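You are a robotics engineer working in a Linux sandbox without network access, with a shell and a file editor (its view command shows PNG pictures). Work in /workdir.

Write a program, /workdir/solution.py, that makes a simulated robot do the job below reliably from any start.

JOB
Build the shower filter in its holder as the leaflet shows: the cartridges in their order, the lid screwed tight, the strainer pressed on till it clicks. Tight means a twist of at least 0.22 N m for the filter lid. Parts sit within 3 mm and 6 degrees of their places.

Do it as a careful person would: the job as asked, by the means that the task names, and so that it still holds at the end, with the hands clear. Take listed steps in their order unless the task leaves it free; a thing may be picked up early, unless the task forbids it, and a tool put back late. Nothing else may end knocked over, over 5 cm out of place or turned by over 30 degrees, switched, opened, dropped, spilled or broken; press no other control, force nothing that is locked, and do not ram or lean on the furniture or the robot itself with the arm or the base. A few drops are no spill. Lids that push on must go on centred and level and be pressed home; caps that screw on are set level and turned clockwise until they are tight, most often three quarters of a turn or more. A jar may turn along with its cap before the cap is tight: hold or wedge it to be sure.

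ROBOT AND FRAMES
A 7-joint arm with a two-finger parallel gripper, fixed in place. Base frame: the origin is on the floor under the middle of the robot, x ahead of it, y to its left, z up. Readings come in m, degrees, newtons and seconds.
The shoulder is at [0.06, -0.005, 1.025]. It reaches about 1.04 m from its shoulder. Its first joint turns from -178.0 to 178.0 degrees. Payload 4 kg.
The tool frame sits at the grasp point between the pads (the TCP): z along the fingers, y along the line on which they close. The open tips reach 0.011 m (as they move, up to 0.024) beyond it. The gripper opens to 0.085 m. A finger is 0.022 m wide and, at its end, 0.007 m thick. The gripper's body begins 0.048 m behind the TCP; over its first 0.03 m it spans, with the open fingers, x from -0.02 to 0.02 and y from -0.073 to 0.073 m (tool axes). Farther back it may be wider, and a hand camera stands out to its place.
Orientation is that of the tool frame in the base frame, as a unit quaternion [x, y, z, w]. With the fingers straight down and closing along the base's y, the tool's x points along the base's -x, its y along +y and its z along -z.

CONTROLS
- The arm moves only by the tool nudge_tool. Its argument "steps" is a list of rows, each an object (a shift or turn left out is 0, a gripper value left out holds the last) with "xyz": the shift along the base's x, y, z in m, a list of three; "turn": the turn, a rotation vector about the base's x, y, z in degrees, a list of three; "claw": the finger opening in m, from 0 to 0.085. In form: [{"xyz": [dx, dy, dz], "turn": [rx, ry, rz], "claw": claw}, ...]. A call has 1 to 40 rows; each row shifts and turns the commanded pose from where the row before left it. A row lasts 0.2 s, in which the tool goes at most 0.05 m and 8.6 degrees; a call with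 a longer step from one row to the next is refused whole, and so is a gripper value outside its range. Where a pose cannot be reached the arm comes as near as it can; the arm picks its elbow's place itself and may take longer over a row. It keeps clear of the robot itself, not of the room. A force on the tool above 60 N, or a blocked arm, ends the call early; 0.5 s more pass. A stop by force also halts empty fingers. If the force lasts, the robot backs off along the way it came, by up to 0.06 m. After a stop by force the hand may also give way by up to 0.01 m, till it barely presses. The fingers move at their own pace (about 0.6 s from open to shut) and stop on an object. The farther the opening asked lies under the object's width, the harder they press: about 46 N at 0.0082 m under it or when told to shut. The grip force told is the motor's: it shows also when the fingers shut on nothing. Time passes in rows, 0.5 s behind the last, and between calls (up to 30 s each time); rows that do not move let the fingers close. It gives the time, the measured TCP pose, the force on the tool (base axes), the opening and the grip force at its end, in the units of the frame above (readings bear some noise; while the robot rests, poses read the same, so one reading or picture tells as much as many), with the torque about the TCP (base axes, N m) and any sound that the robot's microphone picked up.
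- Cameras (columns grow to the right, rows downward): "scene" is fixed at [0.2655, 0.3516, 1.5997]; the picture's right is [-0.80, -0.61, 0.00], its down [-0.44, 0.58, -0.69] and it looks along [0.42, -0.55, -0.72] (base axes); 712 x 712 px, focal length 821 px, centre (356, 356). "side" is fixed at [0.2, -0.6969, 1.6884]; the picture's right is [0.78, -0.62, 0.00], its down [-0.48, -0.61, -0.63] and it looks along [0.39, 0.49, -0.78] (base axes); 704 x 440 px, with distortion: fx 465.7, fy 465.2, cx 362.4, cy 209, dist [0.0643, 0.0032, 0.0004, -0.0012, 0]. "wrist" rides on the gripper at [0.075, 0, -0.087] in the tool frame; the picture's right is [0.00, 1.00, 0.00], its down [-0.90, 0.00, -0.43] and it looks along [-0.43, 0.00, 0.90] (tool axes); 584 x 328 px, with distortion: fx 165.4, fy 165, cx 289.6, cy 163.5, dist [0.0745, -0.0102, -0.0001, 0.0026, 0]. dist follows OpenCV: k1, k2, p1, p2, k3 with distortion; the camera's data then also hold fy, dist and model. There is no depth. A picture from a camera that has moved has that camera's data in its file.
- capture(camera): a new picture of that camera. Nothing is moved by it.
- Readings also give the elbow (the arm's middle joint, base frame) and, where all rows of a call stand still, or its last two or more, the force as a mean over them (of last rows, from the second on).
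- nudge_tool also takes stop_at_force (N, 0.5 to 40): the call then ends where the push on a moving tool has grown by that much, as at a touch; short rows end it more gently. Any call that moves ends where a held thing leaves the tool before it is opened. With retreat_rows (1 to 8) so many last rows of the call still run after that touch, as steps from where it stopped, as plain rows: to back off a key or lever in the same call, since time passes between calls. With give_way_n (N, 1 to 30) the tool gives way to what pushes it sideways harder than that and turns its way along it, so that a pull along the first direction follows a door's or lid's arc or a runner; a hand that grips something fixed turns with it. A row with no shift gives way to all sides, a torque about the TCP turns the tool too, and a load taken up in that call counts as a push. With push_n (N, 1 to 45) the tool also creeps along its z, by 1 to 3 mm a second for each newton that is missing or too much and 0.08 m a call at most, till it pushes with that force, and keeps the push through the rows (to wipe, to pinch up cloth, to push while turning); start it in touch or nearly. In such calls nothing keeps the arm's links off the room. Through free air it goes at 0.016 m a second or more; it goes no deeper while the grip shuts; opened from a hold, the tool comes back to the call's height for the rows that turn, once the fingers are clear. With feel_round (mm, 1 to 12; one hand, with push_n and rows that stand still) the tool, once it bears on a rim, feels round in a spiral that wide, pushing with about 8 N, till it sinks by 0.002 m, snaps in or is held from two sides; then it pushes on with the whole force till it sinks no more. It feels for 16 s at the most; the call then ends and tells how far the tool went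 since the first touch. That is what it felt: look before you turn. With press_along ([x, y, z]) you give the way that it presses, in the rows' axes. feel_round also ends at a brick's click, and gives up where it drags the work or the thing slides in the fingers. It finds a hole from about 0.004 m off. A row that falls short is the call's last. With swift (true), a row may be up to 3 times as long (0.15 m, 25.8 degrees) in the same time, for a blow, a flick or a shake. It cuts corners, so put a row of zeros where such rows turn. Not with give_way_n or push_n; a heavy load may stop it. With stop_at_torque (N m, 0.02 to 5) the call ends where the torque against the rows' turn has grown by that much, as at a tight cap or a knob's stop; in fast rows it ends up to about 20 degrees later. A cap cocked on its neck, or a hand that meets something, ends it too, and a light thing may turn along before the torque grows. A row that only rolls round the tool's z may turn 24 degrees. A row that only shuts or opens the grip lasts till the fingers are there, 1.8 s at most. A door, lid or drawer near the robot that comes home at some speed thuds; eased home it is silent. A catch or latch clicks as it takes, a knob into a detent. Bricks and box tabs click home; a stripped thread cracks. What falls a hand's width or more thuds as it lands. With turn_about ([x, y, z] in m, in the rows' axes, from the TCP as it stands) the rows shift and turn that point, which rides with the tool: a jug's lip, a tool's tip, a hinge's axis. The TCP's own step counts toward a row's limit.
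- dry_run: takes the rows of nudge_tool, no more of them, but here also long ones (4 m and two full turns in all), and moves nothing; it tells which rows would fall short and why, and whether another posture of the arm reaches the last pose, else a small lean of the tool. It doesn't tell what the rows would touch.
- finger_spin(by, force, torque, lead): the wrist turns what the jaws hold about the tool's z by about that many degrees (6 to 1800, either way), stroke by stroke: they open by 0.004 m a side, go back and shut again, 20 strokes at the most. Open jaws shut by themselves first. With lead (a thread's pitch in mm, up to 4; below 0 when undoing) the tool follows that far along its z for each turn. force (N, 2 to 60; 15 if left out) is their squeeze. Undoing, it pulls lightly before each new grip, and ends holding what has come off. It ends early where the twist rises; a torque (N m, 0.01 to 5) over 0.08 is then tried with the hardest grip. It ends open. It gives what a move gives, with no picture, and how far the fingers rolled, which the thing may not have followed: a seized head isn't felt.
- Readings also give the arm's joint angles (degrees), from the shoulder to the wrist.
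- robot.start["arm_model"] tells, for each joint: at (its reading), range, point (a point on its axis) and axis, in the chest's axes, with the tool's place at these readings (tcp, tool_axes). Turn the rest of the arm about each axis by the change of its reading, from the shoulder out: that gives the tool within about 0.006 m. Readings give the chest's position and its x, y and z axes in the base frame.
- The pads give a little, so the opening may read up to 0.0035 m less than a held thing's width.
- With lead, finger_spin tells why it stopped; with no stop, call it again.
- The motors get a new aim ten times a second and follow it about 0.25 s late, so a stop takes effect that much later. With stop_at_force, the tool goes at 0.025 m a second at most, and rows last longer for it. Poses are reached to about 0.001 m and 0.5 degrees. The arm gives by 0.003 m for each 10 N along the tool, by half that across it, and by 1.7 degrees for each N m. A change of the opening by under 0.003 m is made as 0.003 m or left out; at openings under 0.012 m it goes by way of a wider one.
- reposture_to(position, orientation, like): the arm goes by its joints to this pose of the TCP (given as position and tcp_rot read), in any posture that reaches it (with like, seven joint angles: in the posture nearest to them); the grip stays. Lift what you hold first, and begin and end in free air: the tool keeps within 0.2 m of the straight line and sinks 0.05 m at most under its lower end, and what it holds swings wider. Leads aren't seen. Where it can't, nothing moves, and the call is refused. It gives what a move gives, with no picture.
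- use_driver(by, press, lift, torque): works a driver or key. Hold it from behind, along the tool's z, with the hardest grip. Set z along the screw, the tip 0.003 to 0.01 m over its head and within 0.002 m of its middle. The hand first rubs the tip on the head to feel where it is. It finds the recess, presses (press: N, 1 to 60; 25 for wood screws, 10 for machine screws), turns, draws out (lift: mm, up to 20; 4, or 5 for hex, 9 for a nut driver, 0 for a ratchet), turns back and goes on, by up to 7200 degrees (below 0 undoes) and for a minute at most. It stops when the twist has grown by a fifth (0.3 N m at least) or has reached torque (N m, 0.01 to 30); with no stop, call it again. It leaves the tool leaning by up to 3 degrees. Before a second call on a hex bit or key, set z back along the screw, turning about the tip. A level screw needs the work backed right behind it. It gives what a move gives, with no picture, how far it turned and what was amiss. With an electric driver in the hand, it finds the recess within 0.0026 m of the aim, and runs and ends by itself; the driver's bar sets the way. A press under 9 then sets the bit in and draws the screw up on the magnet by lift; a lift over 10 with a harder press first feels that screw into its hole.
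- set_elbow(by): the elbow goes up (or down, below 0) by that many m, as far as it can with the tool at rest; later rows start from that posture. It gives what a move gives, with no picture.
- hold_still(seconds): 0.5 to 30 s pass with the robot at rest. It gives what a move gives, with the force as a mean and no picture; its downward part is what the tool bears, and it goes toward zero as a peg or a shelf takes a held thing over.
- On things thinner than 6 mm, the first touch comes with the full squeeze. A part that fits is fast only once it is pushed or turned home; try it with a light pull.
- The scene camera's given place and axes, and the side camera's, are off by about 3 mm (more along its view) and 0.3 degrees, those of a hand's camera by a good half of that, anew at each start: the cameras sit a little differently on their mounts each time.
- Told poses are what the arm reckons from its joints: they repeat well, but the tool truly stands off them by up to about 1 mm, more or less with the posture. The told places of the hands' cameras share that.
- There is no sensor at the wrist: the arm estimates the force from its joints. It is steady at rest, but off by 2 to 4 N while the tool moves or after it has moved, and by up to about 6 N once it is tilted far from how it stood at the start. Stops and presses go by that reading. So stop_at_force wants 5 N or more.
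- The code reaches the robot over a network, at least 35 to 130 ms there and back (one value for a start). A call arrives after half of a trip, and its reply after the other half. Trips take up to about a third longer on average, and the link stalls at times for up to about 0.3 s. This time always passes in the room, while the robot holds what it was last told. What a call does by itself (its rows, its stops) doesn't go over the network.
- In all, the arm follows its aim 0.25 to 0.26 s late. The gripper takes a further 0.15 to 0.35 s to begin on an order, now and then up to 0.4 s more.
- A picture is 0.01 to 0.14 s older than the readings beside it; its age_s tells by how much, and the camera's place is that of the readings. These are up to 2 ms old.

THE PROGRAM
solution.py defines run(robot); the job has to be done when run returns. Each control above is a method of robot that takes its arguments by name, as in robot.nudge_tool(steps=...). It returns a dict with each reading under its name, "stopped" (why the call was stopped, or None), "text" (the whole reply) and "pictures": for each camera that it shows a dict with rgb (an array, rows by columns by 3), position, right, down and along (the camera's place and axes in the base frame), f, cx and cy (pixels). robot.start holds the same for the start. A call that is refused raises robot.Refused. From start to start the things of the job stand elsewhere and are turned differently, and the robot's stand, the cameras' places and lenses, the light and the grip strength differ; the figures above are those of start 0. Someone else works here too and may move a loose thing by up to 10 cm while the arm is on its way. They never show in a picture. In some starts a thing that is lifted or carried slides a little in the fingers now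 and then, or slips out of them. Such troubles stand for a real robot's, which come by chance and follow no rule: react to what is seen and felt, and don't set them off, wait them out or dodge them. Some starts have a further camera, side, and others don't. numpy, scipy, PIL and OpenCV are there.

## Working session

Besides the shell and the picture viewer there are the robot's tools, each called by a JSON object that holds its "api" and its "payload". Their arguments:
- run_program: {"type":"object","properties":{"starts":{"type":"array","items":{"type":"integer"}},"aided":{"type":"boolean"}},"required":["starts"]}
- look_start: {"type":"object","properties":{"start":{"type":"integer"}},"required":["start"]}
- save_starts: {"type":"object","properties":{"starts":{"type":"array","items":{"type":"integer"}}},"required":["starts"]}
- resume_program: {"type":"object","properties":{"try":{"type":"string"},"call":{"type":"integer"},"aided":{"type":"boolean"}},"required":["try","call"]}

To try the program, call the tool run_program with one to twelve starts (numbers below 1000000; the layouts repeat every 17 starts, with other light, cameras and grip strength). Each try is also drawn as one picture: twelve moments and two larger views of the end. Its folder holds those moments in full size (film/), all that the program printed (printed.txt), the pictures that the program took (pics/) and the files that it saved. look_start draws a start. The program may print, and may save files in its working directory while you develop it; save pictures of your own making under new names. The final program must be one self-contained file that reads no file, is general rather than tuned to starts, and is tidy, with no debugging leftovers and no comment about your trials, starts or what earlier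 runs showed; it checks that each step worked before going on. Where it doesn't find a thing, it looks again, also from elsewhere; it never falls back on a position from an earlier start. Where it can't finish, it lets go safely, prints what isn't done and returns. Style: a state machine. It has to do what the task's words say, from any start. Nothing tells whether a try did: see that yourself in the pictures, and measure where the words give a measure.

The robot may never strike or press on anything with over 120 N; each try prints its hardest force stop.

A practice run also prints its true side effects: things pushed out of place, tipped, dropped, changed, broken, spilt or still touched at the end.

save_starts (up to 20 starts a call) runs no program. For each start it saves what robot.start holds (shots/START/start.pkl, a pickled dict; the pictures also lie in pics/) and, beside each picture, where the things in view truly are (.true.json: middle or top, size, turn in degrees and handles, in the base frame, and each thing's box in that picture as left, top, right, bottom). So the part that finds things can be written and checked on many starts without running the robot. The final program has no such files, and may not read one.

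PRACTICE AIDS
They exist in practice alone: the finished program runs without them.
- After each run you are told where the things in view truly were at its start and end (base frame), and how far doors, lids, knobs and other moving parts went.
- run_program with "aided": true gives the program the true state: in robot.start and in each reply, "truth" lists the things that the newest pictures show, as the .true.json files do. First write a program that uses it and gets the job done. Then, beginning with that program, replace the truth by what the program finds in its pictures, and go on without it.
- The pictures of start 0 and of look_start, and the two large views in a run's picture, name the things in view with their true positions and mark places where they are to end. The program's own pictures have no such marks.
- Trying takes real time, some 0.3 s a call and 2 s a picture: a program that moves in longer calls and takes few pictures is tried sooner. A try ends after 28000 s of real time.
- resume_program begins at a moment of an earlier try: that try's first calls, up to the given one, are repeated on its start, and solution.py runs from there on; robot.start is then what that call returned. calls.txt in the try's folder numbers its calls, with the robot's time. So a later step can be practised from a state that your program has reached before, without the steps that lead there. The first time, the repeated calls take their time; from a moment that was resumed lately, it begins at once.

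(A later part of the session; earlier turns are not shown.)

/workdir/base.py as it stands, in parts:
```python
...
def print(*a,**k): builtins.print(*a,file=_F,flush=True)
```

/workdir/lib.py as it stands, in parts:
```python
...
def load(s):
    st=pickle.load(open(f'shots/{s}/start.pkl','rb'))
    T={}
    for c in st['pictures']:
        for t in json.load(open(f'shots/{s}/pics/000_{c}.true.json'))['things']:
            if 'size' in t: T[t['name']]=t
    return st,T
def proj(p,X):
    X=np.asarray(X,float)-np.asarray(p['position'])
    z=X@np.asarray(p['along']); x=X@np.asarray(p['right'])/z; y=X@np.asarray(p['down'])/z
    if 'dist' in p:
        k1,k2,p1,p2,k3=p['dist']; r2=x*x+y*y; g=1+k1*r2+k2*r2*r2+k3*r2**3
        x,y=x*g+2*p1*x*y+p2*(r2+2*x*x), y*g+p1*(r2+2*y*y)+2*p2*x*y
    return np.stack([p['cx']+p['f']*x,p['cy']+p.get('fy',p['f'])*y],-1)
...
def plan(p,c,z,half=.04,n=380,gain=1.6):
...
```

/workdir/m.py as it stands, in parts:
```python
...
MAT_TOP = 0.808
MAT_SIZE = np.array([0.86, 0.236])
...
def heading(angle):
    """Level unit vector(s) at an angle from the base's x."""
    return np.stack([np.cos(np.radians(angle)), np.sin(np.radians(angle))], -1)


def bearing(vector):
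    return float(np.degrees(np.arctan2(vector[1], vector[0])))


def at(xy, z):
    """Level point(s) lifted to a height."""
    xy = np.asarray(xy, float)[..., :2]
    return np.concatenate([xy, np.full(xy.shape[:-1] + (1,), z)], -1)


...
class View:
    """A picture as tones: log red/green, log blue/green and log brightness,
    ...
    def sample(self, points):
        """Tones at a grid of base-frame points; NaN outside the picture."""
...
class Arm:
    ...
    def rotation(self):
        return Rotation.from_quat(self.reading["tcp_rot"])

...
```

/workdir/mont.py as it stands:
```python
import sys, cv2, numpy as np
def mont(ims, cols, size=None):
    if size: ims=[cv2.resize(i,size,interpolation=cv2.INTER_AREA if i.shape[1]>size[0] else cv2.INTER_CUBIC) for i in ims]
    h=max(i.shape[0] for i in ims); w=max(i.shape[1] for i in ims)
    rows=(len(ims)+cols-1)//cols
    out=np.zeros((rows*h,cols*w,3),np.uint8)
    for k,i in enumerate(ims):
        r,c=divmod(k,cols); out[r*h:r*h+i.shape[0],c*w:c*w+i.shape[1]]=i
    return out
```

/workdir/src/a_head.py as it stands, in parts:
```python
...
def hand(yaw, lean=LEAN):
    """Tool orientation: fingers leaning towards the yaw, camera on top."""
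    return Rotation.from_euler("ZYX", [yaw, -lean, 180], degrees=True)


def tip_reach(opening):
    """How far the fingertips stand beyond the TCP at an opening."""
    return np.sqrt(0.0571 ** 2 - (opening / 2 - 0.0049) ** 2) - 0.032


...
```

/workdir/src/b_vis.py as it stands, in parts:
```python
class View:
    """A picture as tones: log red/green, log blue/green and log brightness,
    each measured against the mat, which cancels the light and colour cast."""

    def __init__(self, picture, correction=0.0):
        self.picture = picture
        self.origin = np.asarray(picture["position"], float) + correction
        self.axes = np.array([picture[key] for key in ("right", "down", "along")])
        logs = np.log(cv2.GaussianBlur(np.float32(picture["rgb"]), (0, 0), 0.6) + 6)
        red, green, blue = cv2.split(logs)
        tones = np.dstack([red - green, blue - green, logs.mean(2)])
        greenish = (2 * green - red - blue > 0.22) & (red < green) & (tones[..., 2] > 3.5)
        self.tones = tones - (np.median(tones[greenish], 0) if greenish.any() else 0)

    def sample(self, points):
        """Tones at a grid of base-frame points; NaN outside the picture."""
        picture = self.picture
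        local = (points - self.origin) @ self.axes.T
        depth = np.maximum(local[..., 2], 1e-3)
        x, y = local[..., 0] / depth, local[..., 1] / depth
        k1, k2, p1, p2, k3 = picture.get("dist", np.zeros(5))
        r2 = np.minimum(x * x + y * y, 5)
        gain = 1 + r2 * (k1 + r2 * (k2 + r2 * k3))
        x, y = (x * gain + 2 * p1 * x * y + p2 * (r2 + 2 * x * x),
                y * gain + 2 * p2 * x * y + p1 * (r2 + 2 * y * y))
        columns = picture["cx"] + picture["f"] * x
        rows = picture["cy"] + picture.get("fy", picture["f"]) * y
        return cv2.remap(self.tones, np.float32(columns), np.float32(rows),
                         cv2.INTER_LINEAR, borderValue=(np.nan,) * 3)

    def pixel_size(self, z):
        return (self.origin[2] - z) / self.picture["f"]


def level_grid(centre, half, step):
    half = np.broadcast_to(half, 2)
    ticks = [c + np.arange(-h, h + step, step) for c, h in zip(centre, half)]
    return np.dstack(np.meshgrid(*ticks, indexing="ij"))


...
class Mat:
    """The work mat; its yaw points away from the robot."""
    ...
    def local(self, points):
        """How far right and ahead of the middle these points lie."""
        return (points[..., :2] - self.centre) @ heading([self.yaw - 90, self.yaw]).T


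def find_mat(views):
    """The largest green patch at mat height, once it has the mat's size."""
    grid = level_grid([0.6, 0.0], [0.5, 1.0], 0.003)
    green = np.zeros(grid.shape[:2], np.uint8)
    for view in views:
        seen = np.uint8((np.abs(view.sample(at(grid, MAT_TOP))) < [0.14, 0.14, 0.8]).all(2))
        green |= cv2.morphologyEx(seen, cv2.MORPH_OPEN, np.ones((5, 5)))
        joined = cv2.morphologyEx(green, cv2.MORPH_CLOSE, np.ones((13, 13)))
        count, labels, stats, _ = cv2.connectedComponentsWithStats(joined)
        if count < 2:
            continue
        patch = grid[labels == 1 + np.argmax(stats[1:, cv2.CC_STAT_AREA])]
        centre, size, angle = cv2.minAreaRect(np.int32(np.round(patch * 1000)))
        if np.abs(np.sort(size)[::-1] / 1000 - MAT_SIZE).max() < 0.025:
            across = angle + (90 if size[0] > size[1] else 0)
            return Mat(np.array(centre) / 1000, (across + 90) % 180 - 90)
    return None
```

{"api": "run_program", "payload": {"starts": [20,23,27,31], "aided": true}}

```text
start 20: the program ran to its end; ended at 94 s after 49 calls; force stops 0; side effects: none; picture: runs/017_start20/film.png
truly, at the start (base frame, m): red seal middle [0.697, -0.069, 0.819], turned -94.0 degrees; white filter cartridge middle [0.587, -0.107, 0.818], turned 43.0 degrees; black filter cartridge middle [0.742, 0.192, 0.818], turned -17.0 degrees; orange filter cartridge middle [0.579, -0.404, 0.818], turned -149.0 degrees; clear sleeve middle [0.552, 0.001, 0.844], turned 56.0 degrees; filter lid middle [0.575, -0.477, 0.825], turned 5.0 degrees; blue strainer middle [0.554, -0.305, 0.816], turned -22.0 degrees; filter foot middle [0.646, -0.216, 0.868], turned -94.0 degrees; filter work board middle [0.632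, -0.215, 0.812], turned -94.0 degrees
truly, at the end (base frame, m): red seal middle [0.697, -0.069, 0.819], turned -94.0 degrees; white filter cartridge middle [0.587, -0.107, 0.818], turned 43.0 degrees; black filter cartridge middle [0.742, 0.192, 0.818], turned -17.0 degrees; orange filter cartridge middle [0.579, -0.404, 0.818], turned -149.0 degrees; clear sleeve middle [0.552, 0.001, 0.844], turned 56.0 degrees; filter lid middle [0.575, -0.477, 0.825], turned 5.0 degrees; blue strainer middle [0.554, -0.305, 0.816], turned -22.0 degrees; filter foot middle [0.646, -0.216, 0.868], turned -94.0 degrees; filter work board middle [0.632, -0.215, 0.812], turned -94.0 degrees; nail care drawer middle [0.732, -0.322, 0.659], slid to 0.0 (shut 0.0, open 0.425); filter leaflet middle [0.85, -0.23, 0.933], turned -94.0 degrees; dabber dish middle [0.787, -0.512, 0.89], slid to -0.0 (shut 0.0, open 0.004); polish remover dabber middle [0.787, -0.512, 0.841], turned -94.0 degrees; wax warmer dial middle [0.932, -0.381, 0.841], turned to 0.0 degrees (shut 0.0, open 140.0); gel pot lid middle [0.779, -0.621, 0.827], turned -94.0 degrees; gel polish pot middle [0.779, -0.621, 0.811], turned -94.0 degrees
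truly, parts that move: dabber dish slides from 0 (shut) to 4 (open) mm: -0 at the start, -0 to -0 on the way, -0 at the end; nail care drawer slides from 0 (shut) to 425 (open) mm: 0 at the start, 0 to 0 on the way, 0 at the end; wax warmer dial turns from 0 (shut) to 140 (open) degrees: 0 at the start, 0 to 0 on the way, 0 at the end; roller set lid turns from 0 (shut) to 92 (open) degrees: -0 at the start, -0 to -0 on the way, -0 at the end; makeup drawer slides from 0 (shut) to 425 (open) mm: 0 at the start, 0 to 0 on the way, 0 at the end; sanitizer start button slides from 0 (shut) to 2 (open) mm: -0 at the start, -0 to -0 on the way, -0 at the end

start 23: the program ran to its end; ended at 105 s after 49 calls; force stops 0; side effects: none; picture: runs/017_start23/film.png
truly, at the start (base frame, m): red seal middle [0.611, 0.038, 0.819], turned -93.0 degrees; white filter cartridge middle [0.467, -0.49, 0.818], turned 110.0 degrees; black filter cartridge middle [0.612, 0.302, 0.818], turned -9.0 degrees; orange filter cartridge middle [0.49, -0.287, 0.818], turned 153.0 degrees; clear sleeve middle [0.661, 0.187, 0.844], turned 119.0 degrees; filter lid middle [0.5, -0.218, 0.825], turned -88.0 degrees; blue strainer middle [0.639, -0.422, 0.816], turned 28.0 degrees; filter foot middle [0.562, -0.11, 0.868], turned -93.0 degrees; filter work board middle [0.547, -0.109, 0.812], turned -93.0 degrees; filter leaflet middle [0.766, -0.121, 0.933], turned -93.0 degrees
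truly, at the end (base frame, m): red seal middle [0.611, 0.038, 0.819], turned -93.0 degrees; white filter cartridge middle [0.467, -0.49, 0.818], turned 110.0 degrees; black filter cartridge middle [0.612, 0.302, 0.818], turned -9.0 degrees; orange filter cartridge middle [0.49, -0.287, 0.818], turned 153.0 degrees; clear sleeve middle [0.661, 0.187, 0.844], turned 119.0 degrees; filter lid middle [0.5, -0.218, 0.825], turned -88.0 degrees; blue strainer middle [0.639, -0.422, 0.816], turned 28.0 degrees; dabber dish middle [0.707, -0.403, 0.89], slid to -0.0 (shut 0.0, open 0.004); polish remover dabber middle [0.707, -0.403, 0.841], turned -93.0 degrees; gel pot lid middle [0.701, -0.513, 0.827], turned -93.0 degrees; gel polish pot middle [0.701, -0.513, 0.811], turned -93.0 degrees; nail gel brush middle [0.763, -0.477, 0.805], turned 2.0 degrees; first false fingernail middle [0.697, -0.581, 0.82], turned -93.0 degrees; second false fingernail middle [0.696, -0.597, 0.82], turned -93.0 degrees; first false fingernail middle [0.747, -0.584, 0.82], turned -93.0 degrees; third false fingernail middle [0.695, -0.613, 0.82], turned -93.0 degrees
truly, parts that move: dabber dish slides from 0 (shut) to 4 (open) mm: -0 at the start, -0 to -0 on the way, -0 at the end; nail care drawer slides from 0 (shut) to 425 (open) mm: 0 at the start, 0 to 0 on the way, 0 at the end; wax warmer dial turns from 0 (shut) to 140 (open) degrees: 0 at the start, 0 to 0 on the way, 0 at the end; roller set lid turns from 0 (shut) to 92 (open) degrees: -0 at the start, -0 to -0 on the way, -0 at the end; sanitizer start button slides from 0 (shut) to 2 (open) mm: -0 at the start, -0 to -0 on the way, -0 at the end; makeup drawer slides from 0 (shut) to 425 (open) mm: 0 at the start, 0 to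 0 on the way, 0 at the end

start 27: the program ran to its end; ended at 103 s after 49 calls; force stops 0; side effects: none; picture: runs/017_start27/film.png
truly, at the start (base frame, m): red seal middle [0.615, 0.008, 0.819], turned -85.0 degrees; white filter cartridge middle [0.589, -0.476, 0.818], turned -89.0 degrees; black filter cartridge middle [0.648, 0.256, 0.818], turned 88.0 degrees; orange filter cartridge middle [0.572, -0.279, 0.818], turned 175.0 degrees; clear sleeve middle [0.485, -0.11, 0.844], turned -109.0 degrees; filter lid middle [0.681, -0.487, 0.825], turned -86.0 degrees; blue strainer middle [0.571, -0.399, 0.816], turned 165.0 degrees
truly, at the end (base frame, m): red seal middle [0.615, 0.008, 0.819], turned -85.0 degrees; white filter cartridge middle [0.589, -0.476, 0.818], turned -89.0 degrees; black filter cartridge middle [0.648, 0.256, 0.818], turned 88.0 degrees; orange filter cartridge middle [0.572, -0.279, 0.818], turned 175.0 degrees; clear sleeve middle [0.485, -0.11, 0.844], turned -109.0 degrees; filter lid middle [0.681, -0.487, 0.825], turned -86.0 degrees; blue strainer middle [0.571, -0.399, 0.816], turned 165.0 degrees; dabber dish middle [0.775, -0.414, 0.89], slid to -0.0 (shut 0.0, open 0.004); polish remover dabber middle [0.775, -0.414, 0.841], turned -85.0 degrees; filter foot middle [0.589, -0.145, 0.868], turned -85.0 degrees; gel pot lid middle [0.785, -0.524, 0.827], turned -85.0 degrees; gel polish pot middle [0.785, -0.524, 0.811], turned -85.0 degrees; filter work board middle [0.574, -0.146, 0.812], turned -85.0 degrees; nail gel brush middle [0.841, -0.479, 0.805], turned 10.0 degrees; first false fingernail middle [0.791, -0.592, 0.82], turned -85.0 degrees; nail care drawer middle [0.69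, -0.236, 0.659], slid to 0.0 (shut 0.0, open 0.425)
truly, parts that move: dabber dish slides from 0 (shut) to 4 (open) mm: -0 at the start, -0 to -0 on the way, -0 at the end; nail care drawer slides from 0 (shut) to 425 (open) mm: 0 at the start, 0 to 0 on the way, 0 at the end; wax warmer dial turns from 0 (shut) to 140 (open) degrees: 0 at the start, 0 to 0 on the way, 0 at the end; roller set lid turns from 0 (shut) to 92 (open) degrees: -0 at the start, -0 to -0 on the way, -0 at the end; sanitizer start button slides from 0 (shut) to 2 (open) mm: -0 at the start, -0 to -0 on the way, -0 at the end; makeup drawer slides from 0 (shut) to 425 (open) mm: 0 at the start, 0 to 0 on the way, 0 at the end

start 31: the program ran to its end; ended at 98 s after 49 calls; force stops 0; side effects: none; picture: runs/017_start31/film.png
truly, at the start (base frame, m): red seal middle [0.593, -0.002, 0.819], turned -93.0 degrees; white filter cartridge middle [0.452, -0.019, 0.818], turned 48.0 degrees; black filter cartridge middle [0.609, -0.081, 0.818], turned 140.0 degrees; orange filter cartridge middle [0.58, -0.437, 0.818], turned -79.0 degrees; clear sleeve middle [0.575, 0.236, 0.844], turned 96.0 degrees; filter lid middle [0.496, -0.251, 0.825], turned -20.0 degrees; blue strainer middle [0.568, -0.285, 0.816], turned -131.0 degrees; filter foot middle [0.545, -0.15, 0.868], turned -93.0 degrees; filter work board middle [0.53, -0.149, 0.812], turned -93.0 degrees; dabber dish middle [0.693, -0.442, 0.89], slid to -0.0 (shut 0.0, open 0.004); filter leaflet middle [0.749, -0.16, 0.933], turned -93.0 degrees
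truly, at the end (base frame, m): red seal middle [0.593, -0.002, 0.819], turned -93.0 degrees; white filter cartridge middle [0.452, -0.019, 0.818], turned 48.0 degrees; black filter cartridge middle [0.609, -0.081, 0.818], turned 140.0 degrees; orange filter cartridge middle [0.58, -0.437, 0.818], turned -79.0 degrees; clear sleeve middle [0.575, 0.236, 0.844], turned 96.0 degrees; filter lid middle [0.496, -0.251, 0.825], turned -20.0 degrees; blue strainer middle [0.568, -0.285, 0.816], turned -131.0 degrees; filter foot middle [0.545, -0.15, 0.868], turned -93.0 degrees; filter work board middle [0.53, -0.149, 0.812], turned -93.0 degrees; dabber dish middle [0.693, -0.442, 0.89], slid to -0.0 (shut 0.0, open 0.004); polish remover dabber middle [0.693, -0.442, 0.841], turned -93.0 degrees; filter leaflet middle [0.749, -0.16, 0.933], turned -93.0 degrees; nail care drawer middle [0.634, -0.254, 0.659], slid to 0.0 (shut 0.0, open 0.425); gel pot lid middle [0.687, -0.552, 0.827], turned -93.0 degrees; gel polish pot middle [0.687, -0.552, 0.811], turned -93.0 degrees; nail gel brush middle [0.749, -0.515, 0.805], turned 2.0 degrees
truly, parts that move: dabber dish slides from 0 (shut) to 4 (open) mm: -0 at the start, -0 to -0 on the way, -0 at the end; nail care drawer slides from 0 (shut) to 425 (open) mm: 0 at the start, 0 to 0 on the way, 0 at the end; roller set lid turns from 0 (shut) to 92 (open) degrees: -0 at the start, -0 to -0 on the way, -0 at the end; sanitizer start button slides from 0 (shut) to 2 (open) mm: -0 at the start, -0 to -0 on the way, -0 at the end; makeup drawer slides from 0 (shut) to 425 (open) mm: 0 at the start, 0 to 0 on the way, 0 at the end; wax warmer lid turns from 0 (shut) to 100 (open) degrees: -0 at the start, -0 to -0 on the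 way, -0 at the end
```

```bash
cd /workdir && cat > c3.py <<'E'
from lib import *
from m import *
np.set_printoptions(precision=2,suppress=True,linewidth=150)
S={}
R=[('white filter cartridge',.014,.828),('black filter cartridge',.014,.828),('orange filter cartridge',.014,.828),('blue strainer',.0115,.825),('blue strainer',.004,.825),('red seal',.025,.821),('red seal',.012,.819),('filter lid',.019,.828),('filter lid',.009,.842),('filter lid',.003,.842),('filter foot',.016,.849),('filter foot',.002,.928),('filter foot',.034,.824),('clear sleeve',.025,.881),('clear sleeve',.025,.808),('clear sleeve',.012,.808)]
for f in sorted(glob.glob('runs/01[67]*/log.pkl')):
    L=pickle.load(open(f,'rb')); T=L[-1][1]['truth']
    for i,(t,p) in enumerate(L):
        v=View(p)
        for n,r,z in R:
            c=np.array(T[n]['centre'][:2])
            if np.linalg.norm(c-v.origin[:2])<(.25 if i<3 else .03):
                S.setdefault((n,r,z),[]).append(np.nanmedian(v.sample(at(c+r*heading(np.arange(0,360,10.))[None],z))[0],0))
for n in R: a=np.array(S[n]); print(n,len(a),np.median(a,0),a.min(0),a.max(0))
E
python c3.py
```

```text
('white filter cartridge', 0.014, 0.828) 22 [ 0.3  -0.01  0.34] [ 0.28 -0.08 -0.94] [0.33 0.03 0.68]
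('black filter cartridge', 0.014, 0.828) 17 [ 0.28  0.06 -0.86] [ 0.27 -0.04 -1.4 ] [ 0.33  0.07 -0.75]
('orange filter cartridge', 0.014, 0.828) 21 [ 0.73 -0.91 -0.21] [ 0.7  -0.95 -0.62] [ 0.75 -0.84 -0.02]
('blue strainer', 0.0115, 0.825) 21 [-0.13  0.37 -0.29] [-0.25  0.23 -0.6 ] [-0.01  0.46  0.01]
('blue strainer', 0.004, 0.825) 21 [ 0.28  0.01 -0.19] [ 0.21 -0.05 -0.3 ] [0.31 0.14 0.05]
('red seal', 0.025, 0.821) 23 [ 0.97 -0.18 -0.32] [ 0.78 -0.25 -0.73] [ 1.19 -0.13 -0.17]
('red seal', 0.012, 0.819) 23 [ 0.41 -0.25  0.42] [ 0.41 -0.3  -0.1 ] [ 0.46 -0.24  0.48]
('filter lid', 0.019, 0.828) 22 [ 0.44 -0.3  -0.61] [ 0.37 -0.4  -0.82] [ 0.48 -0.13 -0.26]
('filter lid', 0.009, 0.842) 22 [ 0.49 -0.51 -0.76] [ 0.43 -0.7  -1.15] [ 0.52 -0.27 -0.54]
('filter lid', 0.003, 0.842) 22 [ 0.39 -0.13 -1.01] [ 0.34 -0.33 -1.41] [ 0.44 -0.07 -0.83]
('filter foot', 0.016, 0.849) 24 [0.27 0.06 0.45] [ 0.25 -0.    0.07] [0.29 0.08 0.64]
('filter foot', 0.002, 0.928) 24 [ 0.59 -1.03 -0.98] [ 0.42 -1.31 -1.22] [ 0.66 -0.35 -0.18]
('filter foot', 0.034, 0.824) 24 [ 0.4  -0.22  0.02] [ 0.38 -0.25 -0.52] [ 0.42 -0.19  0.22]
('clear sleeve', 0.025, 0.881) 20 [0.09 0.02 0.07] [ 0.07 -0.04 -0.04] [0.28 0.04 0.33]
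('clear sleeve', 0.025, 0.808) 20 [ 0.04  0.   -0.04] [ 0.02 -0.   -0.1 ] [0.07 0.01 0.04]
('clear sleeve', 0.012, 0.808) 20 [ 0.02 -0.02 -0.22] [-0.01 -0.06 -0.44] [ 0.13  0.02 -0.01]
```

```bash
cd /workdir && cat > src/a2_parts.py <<'E'
# Colours, as the lowest and highest tone (see View).
WHITE = ((0.20, -0.09, -0.50), (0.38, 0.13, 3))
BLACK = ((0.15, -0.08, -4), (0.40, 0.22, -0.60))
ORANGE = ((0.52, -3, -4), (3, -0.55, 3))
BLUE = ((-3, 0.14, -4), (0.14, 3, 3))
RED = ((0.62, -0.45, -4), (3, 0.10, 3))
BRASS = ((0.36, -3, -4), (0.68, -0.20, -0.15))
WOOD = ((0.34, -0.36, -0.60), (0.52, -0.16, 3))
GREEN = ((-0.12, -0.12, -1.20), (0.19, 0.10, 0.50))


@dataclass(frozen=True)
class Part:
    """A round part; heights on it count from its underside."""
    name: str
    radius: float
    height: float
    edges: tuple            # (radius, height) of the circles that show from above
    band: tuple             # (radius, height, colour) of a ring that tells it from others
    seat: float = 0.0       # height of its underside when it is built in
    hold: float = 0.003     # height on it of the pads' lowest corners
    squeeze: float = 0.005  # how far under its width the fingers are asked to go


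def cartridge(name, colour, place):
    return Part(name, 0.0205, 0.020, ((0.0205, 0.019), (0.0070, 0.018)), (0.014, 0.020, colour),
                seat=MAT_TOP + 0.041 + 0.020 * place)


FOOT = Part("foot", 0.029, 0.120, ((0.0220, 0.040), (0.0050, 0.120)), (0.016, 0.041, WHITE))
PEDESTAL = Part("seal's pedestal", 0.025, 0.011, ((0.0250, 0.009),), (0.012, 0.011, WOOD))
SEAL = Part("red seal", 0.0275, 0.005, ((0.0275, 0.003), (0.0222, 0.003)), (0.025, 0.004, RED),
            seat=MAT_TOP + 0.030)
CARTRIDGES = (cartridge("white cartridge", WHITE, 0), cartridge("black cartridge", BLACK, 1),
              cartridge("orange cartridge", ORANGE, 2))
SLEEVE = Part("clear sleeve", 0.0265, 0.073, ((0.0265, 0.073), (0.0230, 0.0)), (0.012, 0.0, GREEN),
              seat=MAT_TOP + 0.035, hold=0.047, squeeze=0.003)
LID = Part("lid", 0.0275, 0.034, ((0.0272, 0.019), (0.0100, 0.034)), (0.009, 0.034, BRASS),
           seat=MAT_TOP + 0.110, hold=0.004)
STRAINER = Part("blue strainer", 0.014, 0.017, ((0.0138, 0.016), (0.0090, 0.017)),
                (0.0115, 0.017, BLUE), seat=MAT_TOP + 0.1255, squeeze=0.009)
LEAFLET_ORDER = (SEAL, *CARTRIDGES, SLEEVE, LID, STRAINER)


E
cat > src/b2_find.py <<'E'
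def roundness(view, grid, step, radius, z):
    """For each grid point, how fully a level circle round it shows as an edge."""
    tones = view.sample(at(grid, z)) * TONE_WEIGHTS
    pixel = view.pixel_size(z)
    along_x, along_y = (np.nan_to_num(cv2.Sobel(tones, -1, *order, scale=pixel / step / 8))
                        for order in ((0, 1), (1, 0)))
    xx, yy, xy = (along_x ** 2).sum(2), (along_y ** 2).sum(2), (along_x * along_y).sum(2)
    window = 2 * round(1.3 * pixel / step) + 1
    strongest = cv2.dilate(xx + yy, np.ones((window, window))) + 0.018 ** 2
    ticks = np.arange(-int(radius / step) - 3, int(radius / step) + 4) * step
    offsets = ticks[:, None] + 1j * ticks
    ring = np.exp(-((np.abs(offsets) - radius) / step) ** 2)
    kernel = ring / ring.sum() * np.exp(2j * np.angle(offsets))
    return (cv2.filter2D((xx - yy) / strongest, -1, kernel.real)
            + cv2.filter2D(2 * xy / strongest, -1, kernel.imag))


def has_colour(tones, colour):
    return ((tones > colour[0]) & (tones < colour[1])).all(-1)


def likeness(view, part, grid, step, base):
    """For each grid point, how much it looks as if the part stood there."""
    shape = np.mean([roundness(view, grid, step, radius, base + height)
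                     for radius, height in part.edges], 0)
    radius, height, colour = part.band
    ticks = np.arange(-int(radius / step) - 2, int(radius / step) + 3) * step
    ring = np.float32(np.abs(np.hypot(ticks[:, None], ticks) - radius) < 0.7 * step)
    painted = np.float32(has_colour(view.sample(at(grid, base + height)), colour))
    return shape * np.clip(cv2.filter2D(painted, -1, ring / ring.sum()) / 0.7, 0, 1)


E
sed -i 's/^UP = .*/&\nTONE_WEIGHTS = np.float32([2.0, 1.2, 1.0])/' src/a_head.py
cat > mk.sh <<'E'
cd /workdir; cat src/a_head.py src/a2_parts.py src/b_vis.py src/b2_find.py src/c_arm.py $(ls src/d_*.py 2>/dev/null) > m.py; cat m.py dev.py > solution.py
E
sh mk.sh
cat > c4.py <<'E'
from lib import *
from m import *
import time,sys
N={'filter foot':FOOT,'red seal':SEAL,'white filter cartridge':CARTRIDGES[0],'black filter cartridge':CARTRIDGES[1],'orange filter cartridge':CARTRIDGES[2],'clear sleeve':SLEEVE,'filter lid':LID,'blue strainer':STRAINER}
if __name__=='__main__':
  S={n:[] for n in N}; t0=time.time()
  for f in sorted(glob.glob('runs/01[67]*/log.pkl')):
    L=pickle.load(open(f,'rb')); T=L[-1][1]['truth']; b=T['filter work board']; mat=Mat(np.array(b['centre'][:2]),b['yaw']+90)
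    for i in (0,1,2,6,8,10,12,14,16,18):
        v=View(L[i][1]); step=.0012; grid=level_grid([mat.centre[0],v.origin[1]],[.2,.26],step)
        ok=(np.abs(mat.local(grid))<MAT_SIZE/2+.02).all(2)
        for n,P in N.items():
            c=np.array(T[n]['centre'][:2]); sc=likeness(v,P,grid,step,MAT_TOP+(.009 if P is SEAL else 0))*ok
            d=np.linalg.norm(grid-c,axis=2); off=np.linalg.norm(c-v.origin[:2])
            S[n].append((off,sc[d<.007].max() if off<.22 and (d<.007).any() else np.nan,sc[d>.015].max(),int(f.split('start')[1][:2]),i))
  for n in N:
    a=np.array(S[n]); near=a[a[:,0]<.03]; far=a[(a[:,0]>=.03)&~np.isnan(a[:,1])]
    print(n[:12].ljust(12),'near',np.sort(near[:,1]).round(2),'far',np.percentile(far[:,1],[0,10,25,50]).round(2),'false',[(round(x[2],2),int(x[3]),int(x[4])) for x in a[np.argsort(-a[:,2])[:3]].tolist()])
  print(time.time()-t0)
E
python c4.py
```

```text
filter foot  near [] far [0.2  0.28 0.39 0.43] false [(0.36, 20, 8), (0.35, 27, 8), (0.34, 17, 8)]
red seal     near [0.62 0.66 0.66 0.67 0.67 0.71] far [0.48 0.53 0.66 0.68] false [(0.1, 17, 14), (0.07, 17, 8), (0.07, 19, 14)]
white filter near [0.44 0.46 0.46 0.47 0.47 0.51] far [0.   0.04 0.22 0.45] false [(0.35, 31, 18), (0.29, 17, 0), (0.27, 17, 6)]
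black filter near [0.56 0.56 0.6  0.62 0.63 0.68] far [0.46 0.54 0.54 0.57] false [(0.24, 19, 14), (0.22, 23, 14), (0.22, 19, 6)]
orange filte near [0.48 0.54 0.55 0.56 0.56 0.58] far [0.   0.06 0.44 0.53] false [(0.21, 19, 18), (0.2, 23, 8), (0.18, 23, 0)]
clear sleeve near [0.55 0.55 0.56 0.56 0.58 0.61] far [0.   0.03 0.1  0.35] false [(0.26, 31, 16), (0.25, 23, 0), (0.24, 20, 0)]
filter lid   near [0.39 0.41 0.41 0.42 0.42 0.43] far [0.   0.   0.4  0.48] false [(0.23, 31, 2), (0.23, 20, 0), (0.23, 27, 2)]
blue straine near [0.66 0.67 0.67 0.68 0.68 0.69] far [0.   0.04 0.39 0.62] false [(0.18, 31, 8), (0.17, 23, 16), (0.17, 19, 8)]
33.352035999298096
```

```bash
cd /workdir && cat >> src/b2_find.py <<'E'
def fit_circle(view, centre, radius, z):
    """Centre and radius of the level circular edge nearest to the given one."""
    rays = heading(np.arange(0, 360, 4.0))
    design = np.c_[rays, np.ones(len(rays))]
    pixel = view.pixel_size(z)
    for reach in (2.0, 1.5, 1.2):
        radii = radius + pixel * np.linspace(-reach, reach, 31)
        inner, outer = (view.sample(at(centre + rays[:, None] * (radii + side)[:, None], z))
                        for side in (-0.6 * pixel, 0.6 * pixel))
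        slope = np.nan_to_num(np.linalg.norm((outer - inner) * TONE_WEIGHTS, axis=2))
        best = slope.argmax(1)
        usable = ((best > 0) & (best < len(radii) - 1)) + 1e-3
        weights = usable
        for _ in range(8):
            fit = np.linalg.lstsq(design * weights[:, None], radii[best] * weights, rcond=None)[0]
            weights = usable / (1 + ((design @ fit - radii[best]) / (0.5 * pixel)) ** 2)
        centre, radius = centre + fit[:2], fit[2]
    return centre, radius


E
sh mk.sh; cat > c5.py <<'E'
from c4 import *
np.set_printoptions(precision=1,suppress=True,linewidth=170)
C={'filter foot':((3,4,5),[(.022,.040),(.005,.12),(.029,.029)]),'red seal':((6,7),[(.0275,.012),(.0222,.012)]),'white filter cartridge':((8,9),[(.0205,.019),(.0065,.018)]),'black filter cartridge':((10,11),[(.0205,.019),(.0065,.018)]),'orange filter cartridge':((12,13),[(.0205,.019),(.0065,.018)]),'clear sleeve':((14,15),[(.0265,.073),(.023,0)]),'filter lid':((16,17),[(.0272,.019),(.01,.034)]),'blue strainer':((18,19),[(.0138,.016),(.009,.017)])}
Ls=[pickle.load(open(f,'rb')) for f in sorted(glob.glob('runs/01[67]*/log.pkl'))]
ims=[]
for n,(idx,cs) in C.items():
  for i in idx:
    for r,h in cs:
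        row=[]
        for L in Ls:
            p=L[i][1]; v=View(p); c=np.array(L[-1][1]['truth'][n]['centre'][:2]); g=level_grid(c,.045,.0006); P=N[n]
            sc=likeness(v,P,g,.0006,MAT_TOP+(.009 if P is SEAL else 0)); c0=g.reshape(-1,2)[sc.argmax()]
            cc,rr=fit_circle(v,c0,r,MAT_TOP+h); yaw=bearing(-p['right'])-90
            e=(cc-c)@heading([yaw,yaw+90]).T*1000; row.append('%4.1f %4.1f r%4.1f'%(*e,rr*1000))
            if (n=='filter foot' and i==4 and h==.04) or (n=='red seal' and i==7 and r>.025) or (n=='filter lid' and i==17 and r>.025): ims.append(plan(p,cc,MAT_TOP+h,n=320,gain=1.2))
        print(n[:10].ljust(10),'%2d'%i,' | '.join(row))
cv2.imwrite('v/a.png',mont(ims,6))
E
python c5.py
```

```text
filter foo  3  1.6 -1.9 r23.1 |  3.4 -1.1 r22.7 | -0.7  1.1 r23.2 |  0.5 -0.8 r22.8 | -0.6  0.6 r23.2 | -0.3  0.1 r23.1
filter foo  3  1.5 -2.0 r 3.5 |  3.3 -1.6 r 3.8 | -0.6  1.0 r 3.8 |  0.4 -1.0 r 3.8 | -0.8  0.2 r 3.9 | -0.4  0.1 r 3.9
filter foo  3  1.7 -2.2 r27.6 |  3.6 -1.4 r27.7 | -0.4  0.9 r27.8 |  0.8 -1.1 r27.6 | -0.6  0.4 r28.3 | -0.1 -0.1 r28.1
filter foo  4  1.8 -1.2 r23.0 |  2.4 -0.6 r22.7 | -0.5  1.0 r23.0 |  0.4 -1.4 r22.8 | -2.8 -0.2 r23.2 |  0.4 -0.3 r23.0
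filter foo  4  1.7 -1.6 r 3.6 |  2.1 -1.0 r 3.9 | -0.5  0.8 r 3.7 |  0.0 -1.5 r 3.7 | -3.1 -0.6 r 4.0 |  0.1 -0.4 r 4.0
filter foo  4  1.7 -1.3 r27.6 |  2.2 -0.4 r27.4 | -0.7  1.1 r27.6 |  0.4 -1.2 r27.4 | -3.0 -0.3 r28.1 |  0.3 -0.3 r27.8
filter foo  5  1.8 -1.2 r23.2 |  0.8  0.1 r22.8 | -0.7  0.6 r23.2 |  0.4 -1.0 r22.9 | -4.5  1.0 r23.3 |  0.5 -0.5 r23.0
filter foo  5  1.5 -1.4 r 3.7 |  1.0 -0.1 r 4.0 | -0.8  0.4 r 3.8 |  0.2 -1.1 r 3.9 | -4.7  0.7 r 4.0 |  0.2 -0.4 r 4.1
filter foo  5  1.9 -1.0 r27.7 |  1.0  0.4 r27.6 | -0.7  1.0 r27.9 |  0.5 -0.8 r27.6 | -4.6  1.5 r28.3 |  0.4 -0.4 r27.8
red seal    6  2.4 -1.8 r28.8 |  3.1  0.3 r28.5 | -0.6  0.4 r28.9 |  1.5 -1.2 r28.6 | -3.5  0.1 r29.0 |  0.5 -0.6 r28.8
red seal    6  2.1 -1.5 r21.9 |  2.7  0.1 r21.6 | -0.9  0.8 r21.8 |  1.1 -1.6 r21.6 | -3.9  0.5 r21.8 |  0.3 -0.8 r21.7
red seal    7  1.6 -1.9 r28.5 |  2.0  0.8 r28.1 | -0.9  0.4 r28.6 |  0.8 -1.9 r28.3 | -3.5 -0.2 r29.1 | -0.4 -0.6 r28.6
red seal    7  1.4 -1.6 r21.8 |  1.8  0.7 r21.3 | -1.3  0.8 r21.6 |  0.4 -2.1 r21.4 | -3.8  0.1 r22.0 | -0.8 -0.7 r21.6
white filt  8  2.4 -1.0 r21.7 |  2.1  0.2 r21.2 | -0.6  1.0 r21.8 |  0.4 -1.1 r21.2 | -3.5 -0.6 r21.8 |  0.3 -1.1 r21.5
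white filt  8  2.5 -1.1 r 4.6 |  2.1  0.4 r 5.2 | -0.5  1.1 r 5.1 |  0.1 -0.9 r 4.9 | -3.7 -0.0 r 5.2 |  0.5 -0.7 r 5.3
white filt  9  2.2 -1.2 r21.5 |  2.3 -0.2 r21.0 | -0.7  1.1 r21.5 | -0.1 -1.3 r21.2 | -3.9 -0.5 r22.0 |  0.1 -0.7 r21.6
white filt  9  2.3 -1.3 r 5.1 |  2.2  0.0 r 5.5 | -0.4  1.1 r 5.2 |  0.0 -1.1 r 5.5 | -3.6 -0.7 r 5.6 |  0.3 -0.7 r 5.6
black filt 10  1.7 -1.5 r20.5 |  3.1  1.3 r20.7 | -0.2  1.2 r20.6 |  0.6 -1.3 r20.6 | -1.1  0.0 r21.1 | -0.4 -0.6 r20.9
black filt 10  2.0 -1.7 r 5.7 |  3.2  0.5 r 6.0 | -0.7  0.9 r 5.8 |  0.4 -1.2 r 6.3 | -2.0 -0.1 r 6.2 |  0.3  0.1 r 6.6
black filt 11  1.2 -1.8 r20.5 |  2.6 -0.1 r20.6 | -0.5  0.9 r20.9 | -0.3 -1.7 r20.7 | -1.7 -0.5 r21.4 | -0.4 -0.2 r21.2
black filt 11  1.1 -1.3 r 6.1 |  2.4 -0.0 r 6.1 | -0.6  0.5 r 6.2 | -0.4 -1.5 r 6.1 | -1.5 -0.3 r 6.3 |  0.4 -0.3 r 6.0
orange fil 12  3.0 -2.1 r22.7 |  2.9 -0.7 r22.4 | -0.3  0.5 r22.9 |  0.9 -1.3 r22.5 | -3.8 -0.1 r22.6 | -0.1 -0.3 r22.5
orange fil 12  2.7 -1.2 r 4.6 |  2.7 -0.3 r 5.5 | -0.4  0.8 r 5.7 |  1.0 -1.2 r 5.8 | -3.9  0.4 r 6.1 |  0.1 -0.2 r 5.5
orange fil 13  2.5 -1.9 r22.2 |  2.2 -0.9 r21.5 | -0.2  0.8 r22.3 |  0.4 -1.4 r21.9 | -3.7 -0.2 r22.5 | -0.3 -0.4 r22.2
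orange fil 13  2.4 -1.7 r 5.4 |  2.1 -0.7 r 5.6 | -0.2  1.1 r 5.7 |  0.4 -1.1 r 5.7 | -3.3  0.2 r 5.7 | -0.4 -0.1 r 5.8
clear slee 14  1.9 -1.9 r27.0 |  2.6 -0.0 r26.6 |  1.6  2.5 r25.0 |  1.0 -1.3 r26.7 | -3.8  0.5 r27.4 | -0.4 -0.0 r27.1
clear slee 14  2.6 -1.4 r22.6 |  3.0  0.5 r22.5 |  0.4  1.3 r22.8 |  1.7 -1.0 r22.4 | -3.5  0.7 r22.9 |  0.1  0.1 r22.7
clear slee 15  1.8 -2.1 r26.9 |  2.5 -0.0 r26.6 |  0.1  1.0 r27.1 |  0.9 -1.4 r26.7 | -4.0  0.5 r27.6 | -0.2  0.1 r27.1
clear slee 15  2.0 -1.9 r22.5 |  2.9  0.3 r22.5 |  0.0  0.9 r22.8 |  1.4 -1.3 r22.4 | -3.8  0.7 r23.0 |  0.0  0.1 r22.8
filter lid 16  4.2 -2.7 r26.9 |  3.3 -1.2 r26.6 |  1.6  1.7 r27.2 |  0.5 -1.6 r25.4 | -1.9 -1.3 r27.3 |  2.2 -0.2 r27.2
filter lid 16  2.5 -1.9 r 5.9 |  2.7 -1.6 r 7.4 |  3.8 -0.1 r 9.7 |  1.6 -0.8 r 6.9 | -4.0 -1.6 r 7.4 |  0.4  0.1 r 8.3
filter lid 17  3.3 -1.7 r27.2 |  3.5 -0.6 r26.8 |  0.7  1.0 r27.3 |  1.3 -2.0 r26.9 | -2.5 -0.9 r27.7 |  1.9 -0.0 r27.4
filter lid 17  3.0 -1.6 r 7.6 |  2.1 -0.4 r 8.6 | -0.7  1.1 r 8.6 | -0.0 -2.0 r 8.6 | -3.3 -1.5 r 8.0 |  0.6 -0.1 r 8.8
blue strai 18  2.3 -1.5 r14.9 |  2.1 -0.4 r14.4 | -0.7  0.9 r15.0 |  0.2 -0.6 r14.5 | -4.0  0.4 r 9.2 |  0.2 -0.5 r 8.9
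blue strai 18  2.3 -1.3 r 8.0 |  2.2 -0.6 r 8.0 | -0.9  0.8 r 8.2 |  0.3 -0.6 r 8.5 | -3.9  0.4 r 9.2 |  0.3 -0.4 r 8.9
blue strai 19  2.1 -2.2 r14.2 |  2.1 -1.0 r13.8 | -0.7  1.0 r14.3 | -0.7 -0.8 r14.0 | -3.9  0.3 r14.8 |  0.2 -0.5 r14.5
blue strai 19  2.1 -2.4 r 9.3 |  2.1 -0.8 r 9.2 | -0.6  0.8 r 9.4 | -0.2 -0.8 r 9.2 | -3.8  0.2 r 9.6 |  0.1 -0.5 r 9.5
```

View /workdir/v/a.png

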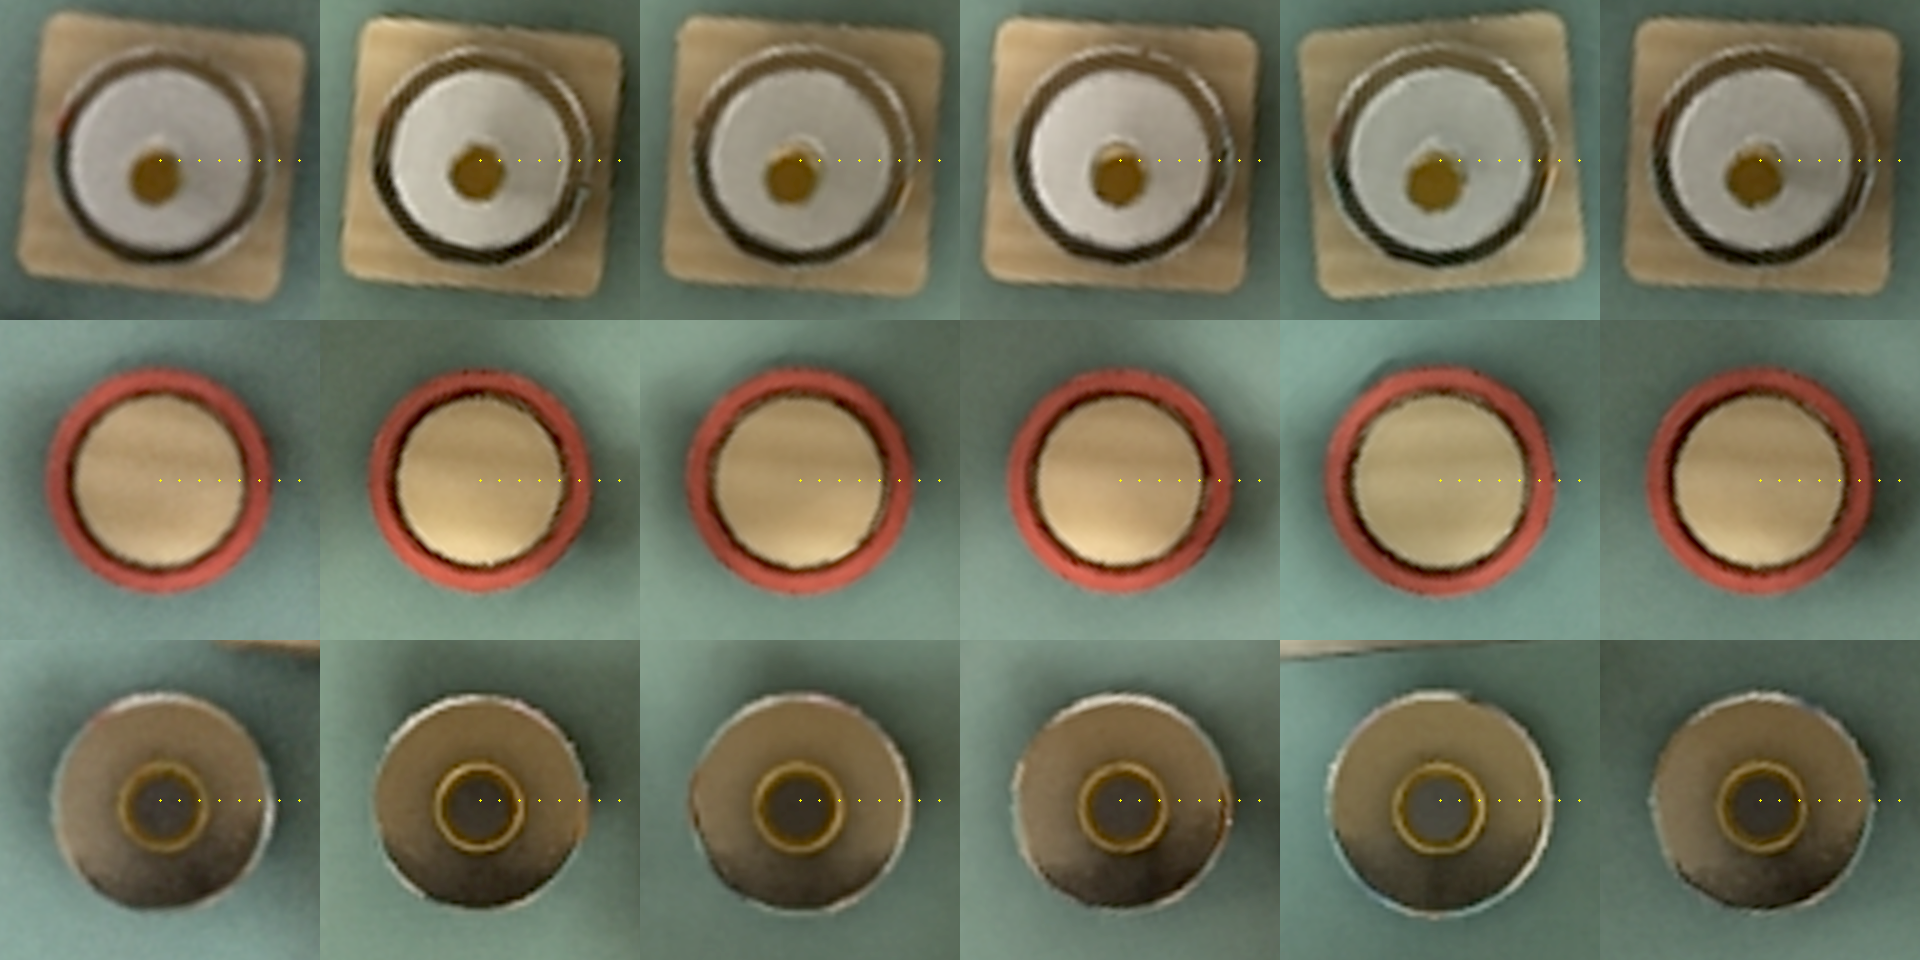

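```bash
cd /workdir && python - <<'E'
s=open('src/b_vis.py').read()
i=s.index('    def sample')
s='''class View:
    """A picture with its colours taken relative to the mat's, which cancels
    the light and the camera's colour cast."""

    def __init__(self, picture, correction=0.0):
        self.picture = picture
        self.origin = np.asarray(picture["position"], float) + correction
        self.axes = np.array([picture[key] for key in ("right", "down", "along")])
        rgb = cv2.GaussianBlur(np.float32(picture["rgb"]), (0, 0), 0.6) + 6
        red, green, blue = cv2.split(rgb)
        mat = (green * green > 1.25 * red * blue) & (green > red) & (green > 36)
        self.rgb = rgb / np.median(rgb[mat] if mat.any() else rgb.reshape(-1, 3), 0)

'''+s[i:]
s=s.replace('"""Tones at a grid','"""Colours at a grid').replace('cv2.remap(self.tones','cv2.remap(self.rgb')
s=s.replace("np.uint8((np.abs(view.sample(at(grid, MAT_TOP))) < [0.14, 0.14, 0.8]).all(2))","np.uint8(has_colour(view.sample(at(grid, MAT_TOP)), GREEN))")
s=s.replace('def level_grid','''def has_colour(rgb, colour):
    tones = np.log(rgb) @ TONES
    return ((tones > colour[0]) & (tones < colour[1])).all(-1)


def level_grid''')
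open('src/b_vis.py','w').write(s)
s=open('src/a_head.py').read()
s=s.replace("TONE_WEIGHTS = np.float32([2.0, 1.2, 1.0])\n","")
open('src/a_head.py','w').write(s)
s=open('src/a2_parts.py').read()
s=s.replace("# Colours, as the lowest and highest tone (see View).","""# Colours are ranges of log red/green, log blue/green and log brightness.
TONES = np.float32([[1, -1, 0], [0, -1, 1], [1 / 3, 1 / 3, 1 / 3]]).T
CONTRAST = TONES * np.float32([1.6, 1.2, 1.0])""")
s=s.replace("GREEN = ((-0.12, -0.12, -1.20), (0.19, 0.10, 0.50))","GREEN = ((-0.14, -0.14, -1.00), (0.16, 0.14, 0.70))")
s=s.replace("(0.0070, 0.018)","(0.0062, 0.018)").replace("(0.0050, 0.120)","(0.0045, 0.120)").replace("(0.0222, 0.003)","(0.0218, 0.003)")
open('src/a2_parts.py','w').write(s)
s=open('src/b2_find.py').read()
s=s.replace('''def has_colour(tones, colour):
    return ((tones > colour[0]) & (tones < colour[1])).all(-1)


''','')
s=s.replace("view.sample(at(grid, z)) * TONE_WEIGHTS","view.sample(at(grid, z)) @ CONTRAST")
i=s.index('def fit_circle')
s=s[:i]+'''def fit_circle(view, centre, radius, z, ridge=False):
    """Centre and radius of the level circle nearest to the given one, which
    shows as an edge or, with ridge, as a thin bright line."""
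    rays = heading(np.arange(0, 360, 4.0))
    design = np.c_[rays, np.ones(len(rays))]
    pixel = view.pixel_size(z)
    for reach in (2.0, 1.5, 1.2):
        radii = radius + pixel * np.linspace(-reach, reach, 31)
        inner, middle, outer = (
            view.sample(at(centre + rays[:, None] * (radii + side)[:, None], z))
            for side in np.array([-1, 0, 1]) * pixel * (1.4 if ridge else 0.6))
        strength = ((2 * middle - inner - outer)[..., 0] if ridge
                    else np.linalg.norm((outer - inner) @ CONTRAST, axis=2))
        best = np.nan_to_num(strength).argmax(1)
        weights = usable = ((best > 0) & (best < len(radii) - 1)) + 1e-3
        for _ in range(8):
            fit = np.linalg.lstsq(design * weights[:, None], radii[best] * weights, rcond=None)[0]
            weights = usable / (1 + ((design @ fit - radii[best]) / (0.5 * pixel)) ** 2)
        centre, radius = centre + fit[:2], fit[2]
    return centre, radius


def camera_error(view, tcp, rotation, opening):
    """Shift of the wrist camera on its mount (tool axes) that lays the pads'
    known outlines on the dark fingertips in its picture."""
    along = np.linspace(-0.009, 0.009, 10)[:, None]
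    inside, tip = opening / 2, tip_reach(opening)
    lines = [([0, inside, tip] + along * [1, 0, 0], [0, -0.7, 0.7]),
             ([-0.011, inside, tip - 0.012] + along * [0, 0, 1], [-0.3, -1, 0]),
             ([0.011, inside + 0.003, tip] + along * [0, 0.2, 0], [0.7, 0, 0.7])]
    outline = np.array([[(points + np.array(outward) * side) * [1, finger, 1]
                         for points, outward in lines for finger in (-1, 1)]
                        for side in (-0.0006, 0.0006)]).reshape(-1, 3)
    shift = np.zeros(3)
    for step in (0.0008, 0.0001):
        trials = shift + step * np.mgrid[-9:10, -9:10, -9:10].reshape(3, -1).T
        points = tcp + (outline - trials[:, None]) @ rotation.as_matrix().T
        dark, light = np.split(np.minimum(view.sample(points)[..., 1], 0.8), 2, axis=1)
        shift = trials[np.nanargmax((light - dark).mean(1))]
    return shift


'''
open('src/b2_find.py','w').write(s)
E
sh mk.sh; cat > c6.py <<'E'
from c4 import *
np.set_printoptions(precision=1,suppress=True,linewidth=170)
ims=[]
for f in sorted(glob.glob('runs/01[67]*/log.pkl')):
    L=pickle.load(open(f,'rb')); c=np.array(L[-1][1]['truth']['filter foot']['centre'][:2]); A=[];B=[];E=[]
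    for i in (0,1,3,4,5,7,13):
        p=L[i][1]; v=View(p); R=Rotation.from_quat(p['q']); e=camera_error(v,np.array(p['tcp']),R,p['w']); E.append(hand(0).apply(e)*1000)
        if i in (3,4,5):
            g=level_grid(c,.045,.0006); sc=likeness(v,FOOT,g,.0006,MAT_TOP); c0=g.reshape(-1,2)[sc.argmax()]
            cc,rr=fit_circle(v,c0,.022,.848); yaw=bearing(-p['right'])-90
            A.append(np.c_[np.eye(2),-heading([yaw,yaw+90]).T]); B.append(cc)
        if i==4:
            q=dict(p); q['position']=p['position']+R.apply(e); w=p['w']/2; t=tip_reach(p['w'])
            im=cv2.resize(np.clip(p['rgb'][...,::-1]*1.8,0,255).astype(np.uint8),None,fx=5,fy=5,interpolation=cv2.INTER_CUBIC)
            for sg in (-1,1):
                for X in [(.011,sg*w,t),(-.011,sg*w,t),(.011,sg*(w+.007),t),(-.011,sg*w,t-.03)]:
                    cv2.circle(im,tuple(np.int32(np.round(proj(q,np.array(p['tcp'])+R.apply(X))*5+2)).tolist()),2,(0,0,255),-1)
            ims.append(im[880:1250,950:1950])
    print(f[9:16],'yaws',np.linalg.lstsq(np.vstack(A),np.hstack(B),rcond=None)[0][2:]*1000,'r %.2f'%(rr*1000),*E)
cv2.imwrite('v/a.png',mont(ims[:4],2))
E
python c6.py
```

```text
start17 yaws [-1.9  1.6] r 22.52 [-2.5  2.2 -1.8] [-2.2  1.4 -2.4] [-2.5  2.3 -1.4] [-2.1  1.8 -1.9] [-1.6  1.7 -1.4] [-1.9  1.7 -1.8] [-1.5  1.5 -1.8]
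start19 yaws [-2.5 -0.1] r 22.21 [-2.3  0.3 -0. ] [-2.4  0.3  0.3] [-2.4  1.2  0.5] [0.2 1.3 0.2] [-1.9  0.3  0.8] [-1.8  0.3  1.2] [-1.7  0.6  1.7]
start20 yaws [ 0.7 -0.8] r 22.57 [ 0.1 -0.5 -4. ] [ 0.  -0.7 -3.7] [ 0.4 -0.9 -2.7] [ 0.2 -0.3 -3.4] [ 0.2 -0.8 -3. ] [ 0.3 -0.8 -2.7] [-0.3 -0.3 -3.3]
start23 yaws [-0.5  1. ] r 22.31 [-1.1  1.6 -1.4] [-0.2  1.4 -1.3] [-0.5  1.5 -0.8] [ 0.   1.4 -0.7] [ 0.4  1.4 -0.8] [-0.6  1.5 -0.9] [-0.4  1.2 -0.6]
start27 yaws [ 2.4 -1.6] r 22.81 [ 1.8 -0.9 -6.4] [ 2.1 -1.5 -6.3] [ 2.  -0.9 -5.5] [ 2.1  0.5 -6.2] [ 2.5 -0.7 -5.5] [ 1.7 -0.8 -5.8] [ 2.2 -0.7 -5.2]
start31 yaws [-0.1  0.4] r 22.48 [-0.7  0.5 -3.9] [-0.2 -0.  -3.9] [-0.1  0.7 -3.9] [ 0.   1.  -3.5] [ 0.1  0.2 -3. ] [-0.3  0.8 -3.6] [ 0.1  0.5 -2.9]
```

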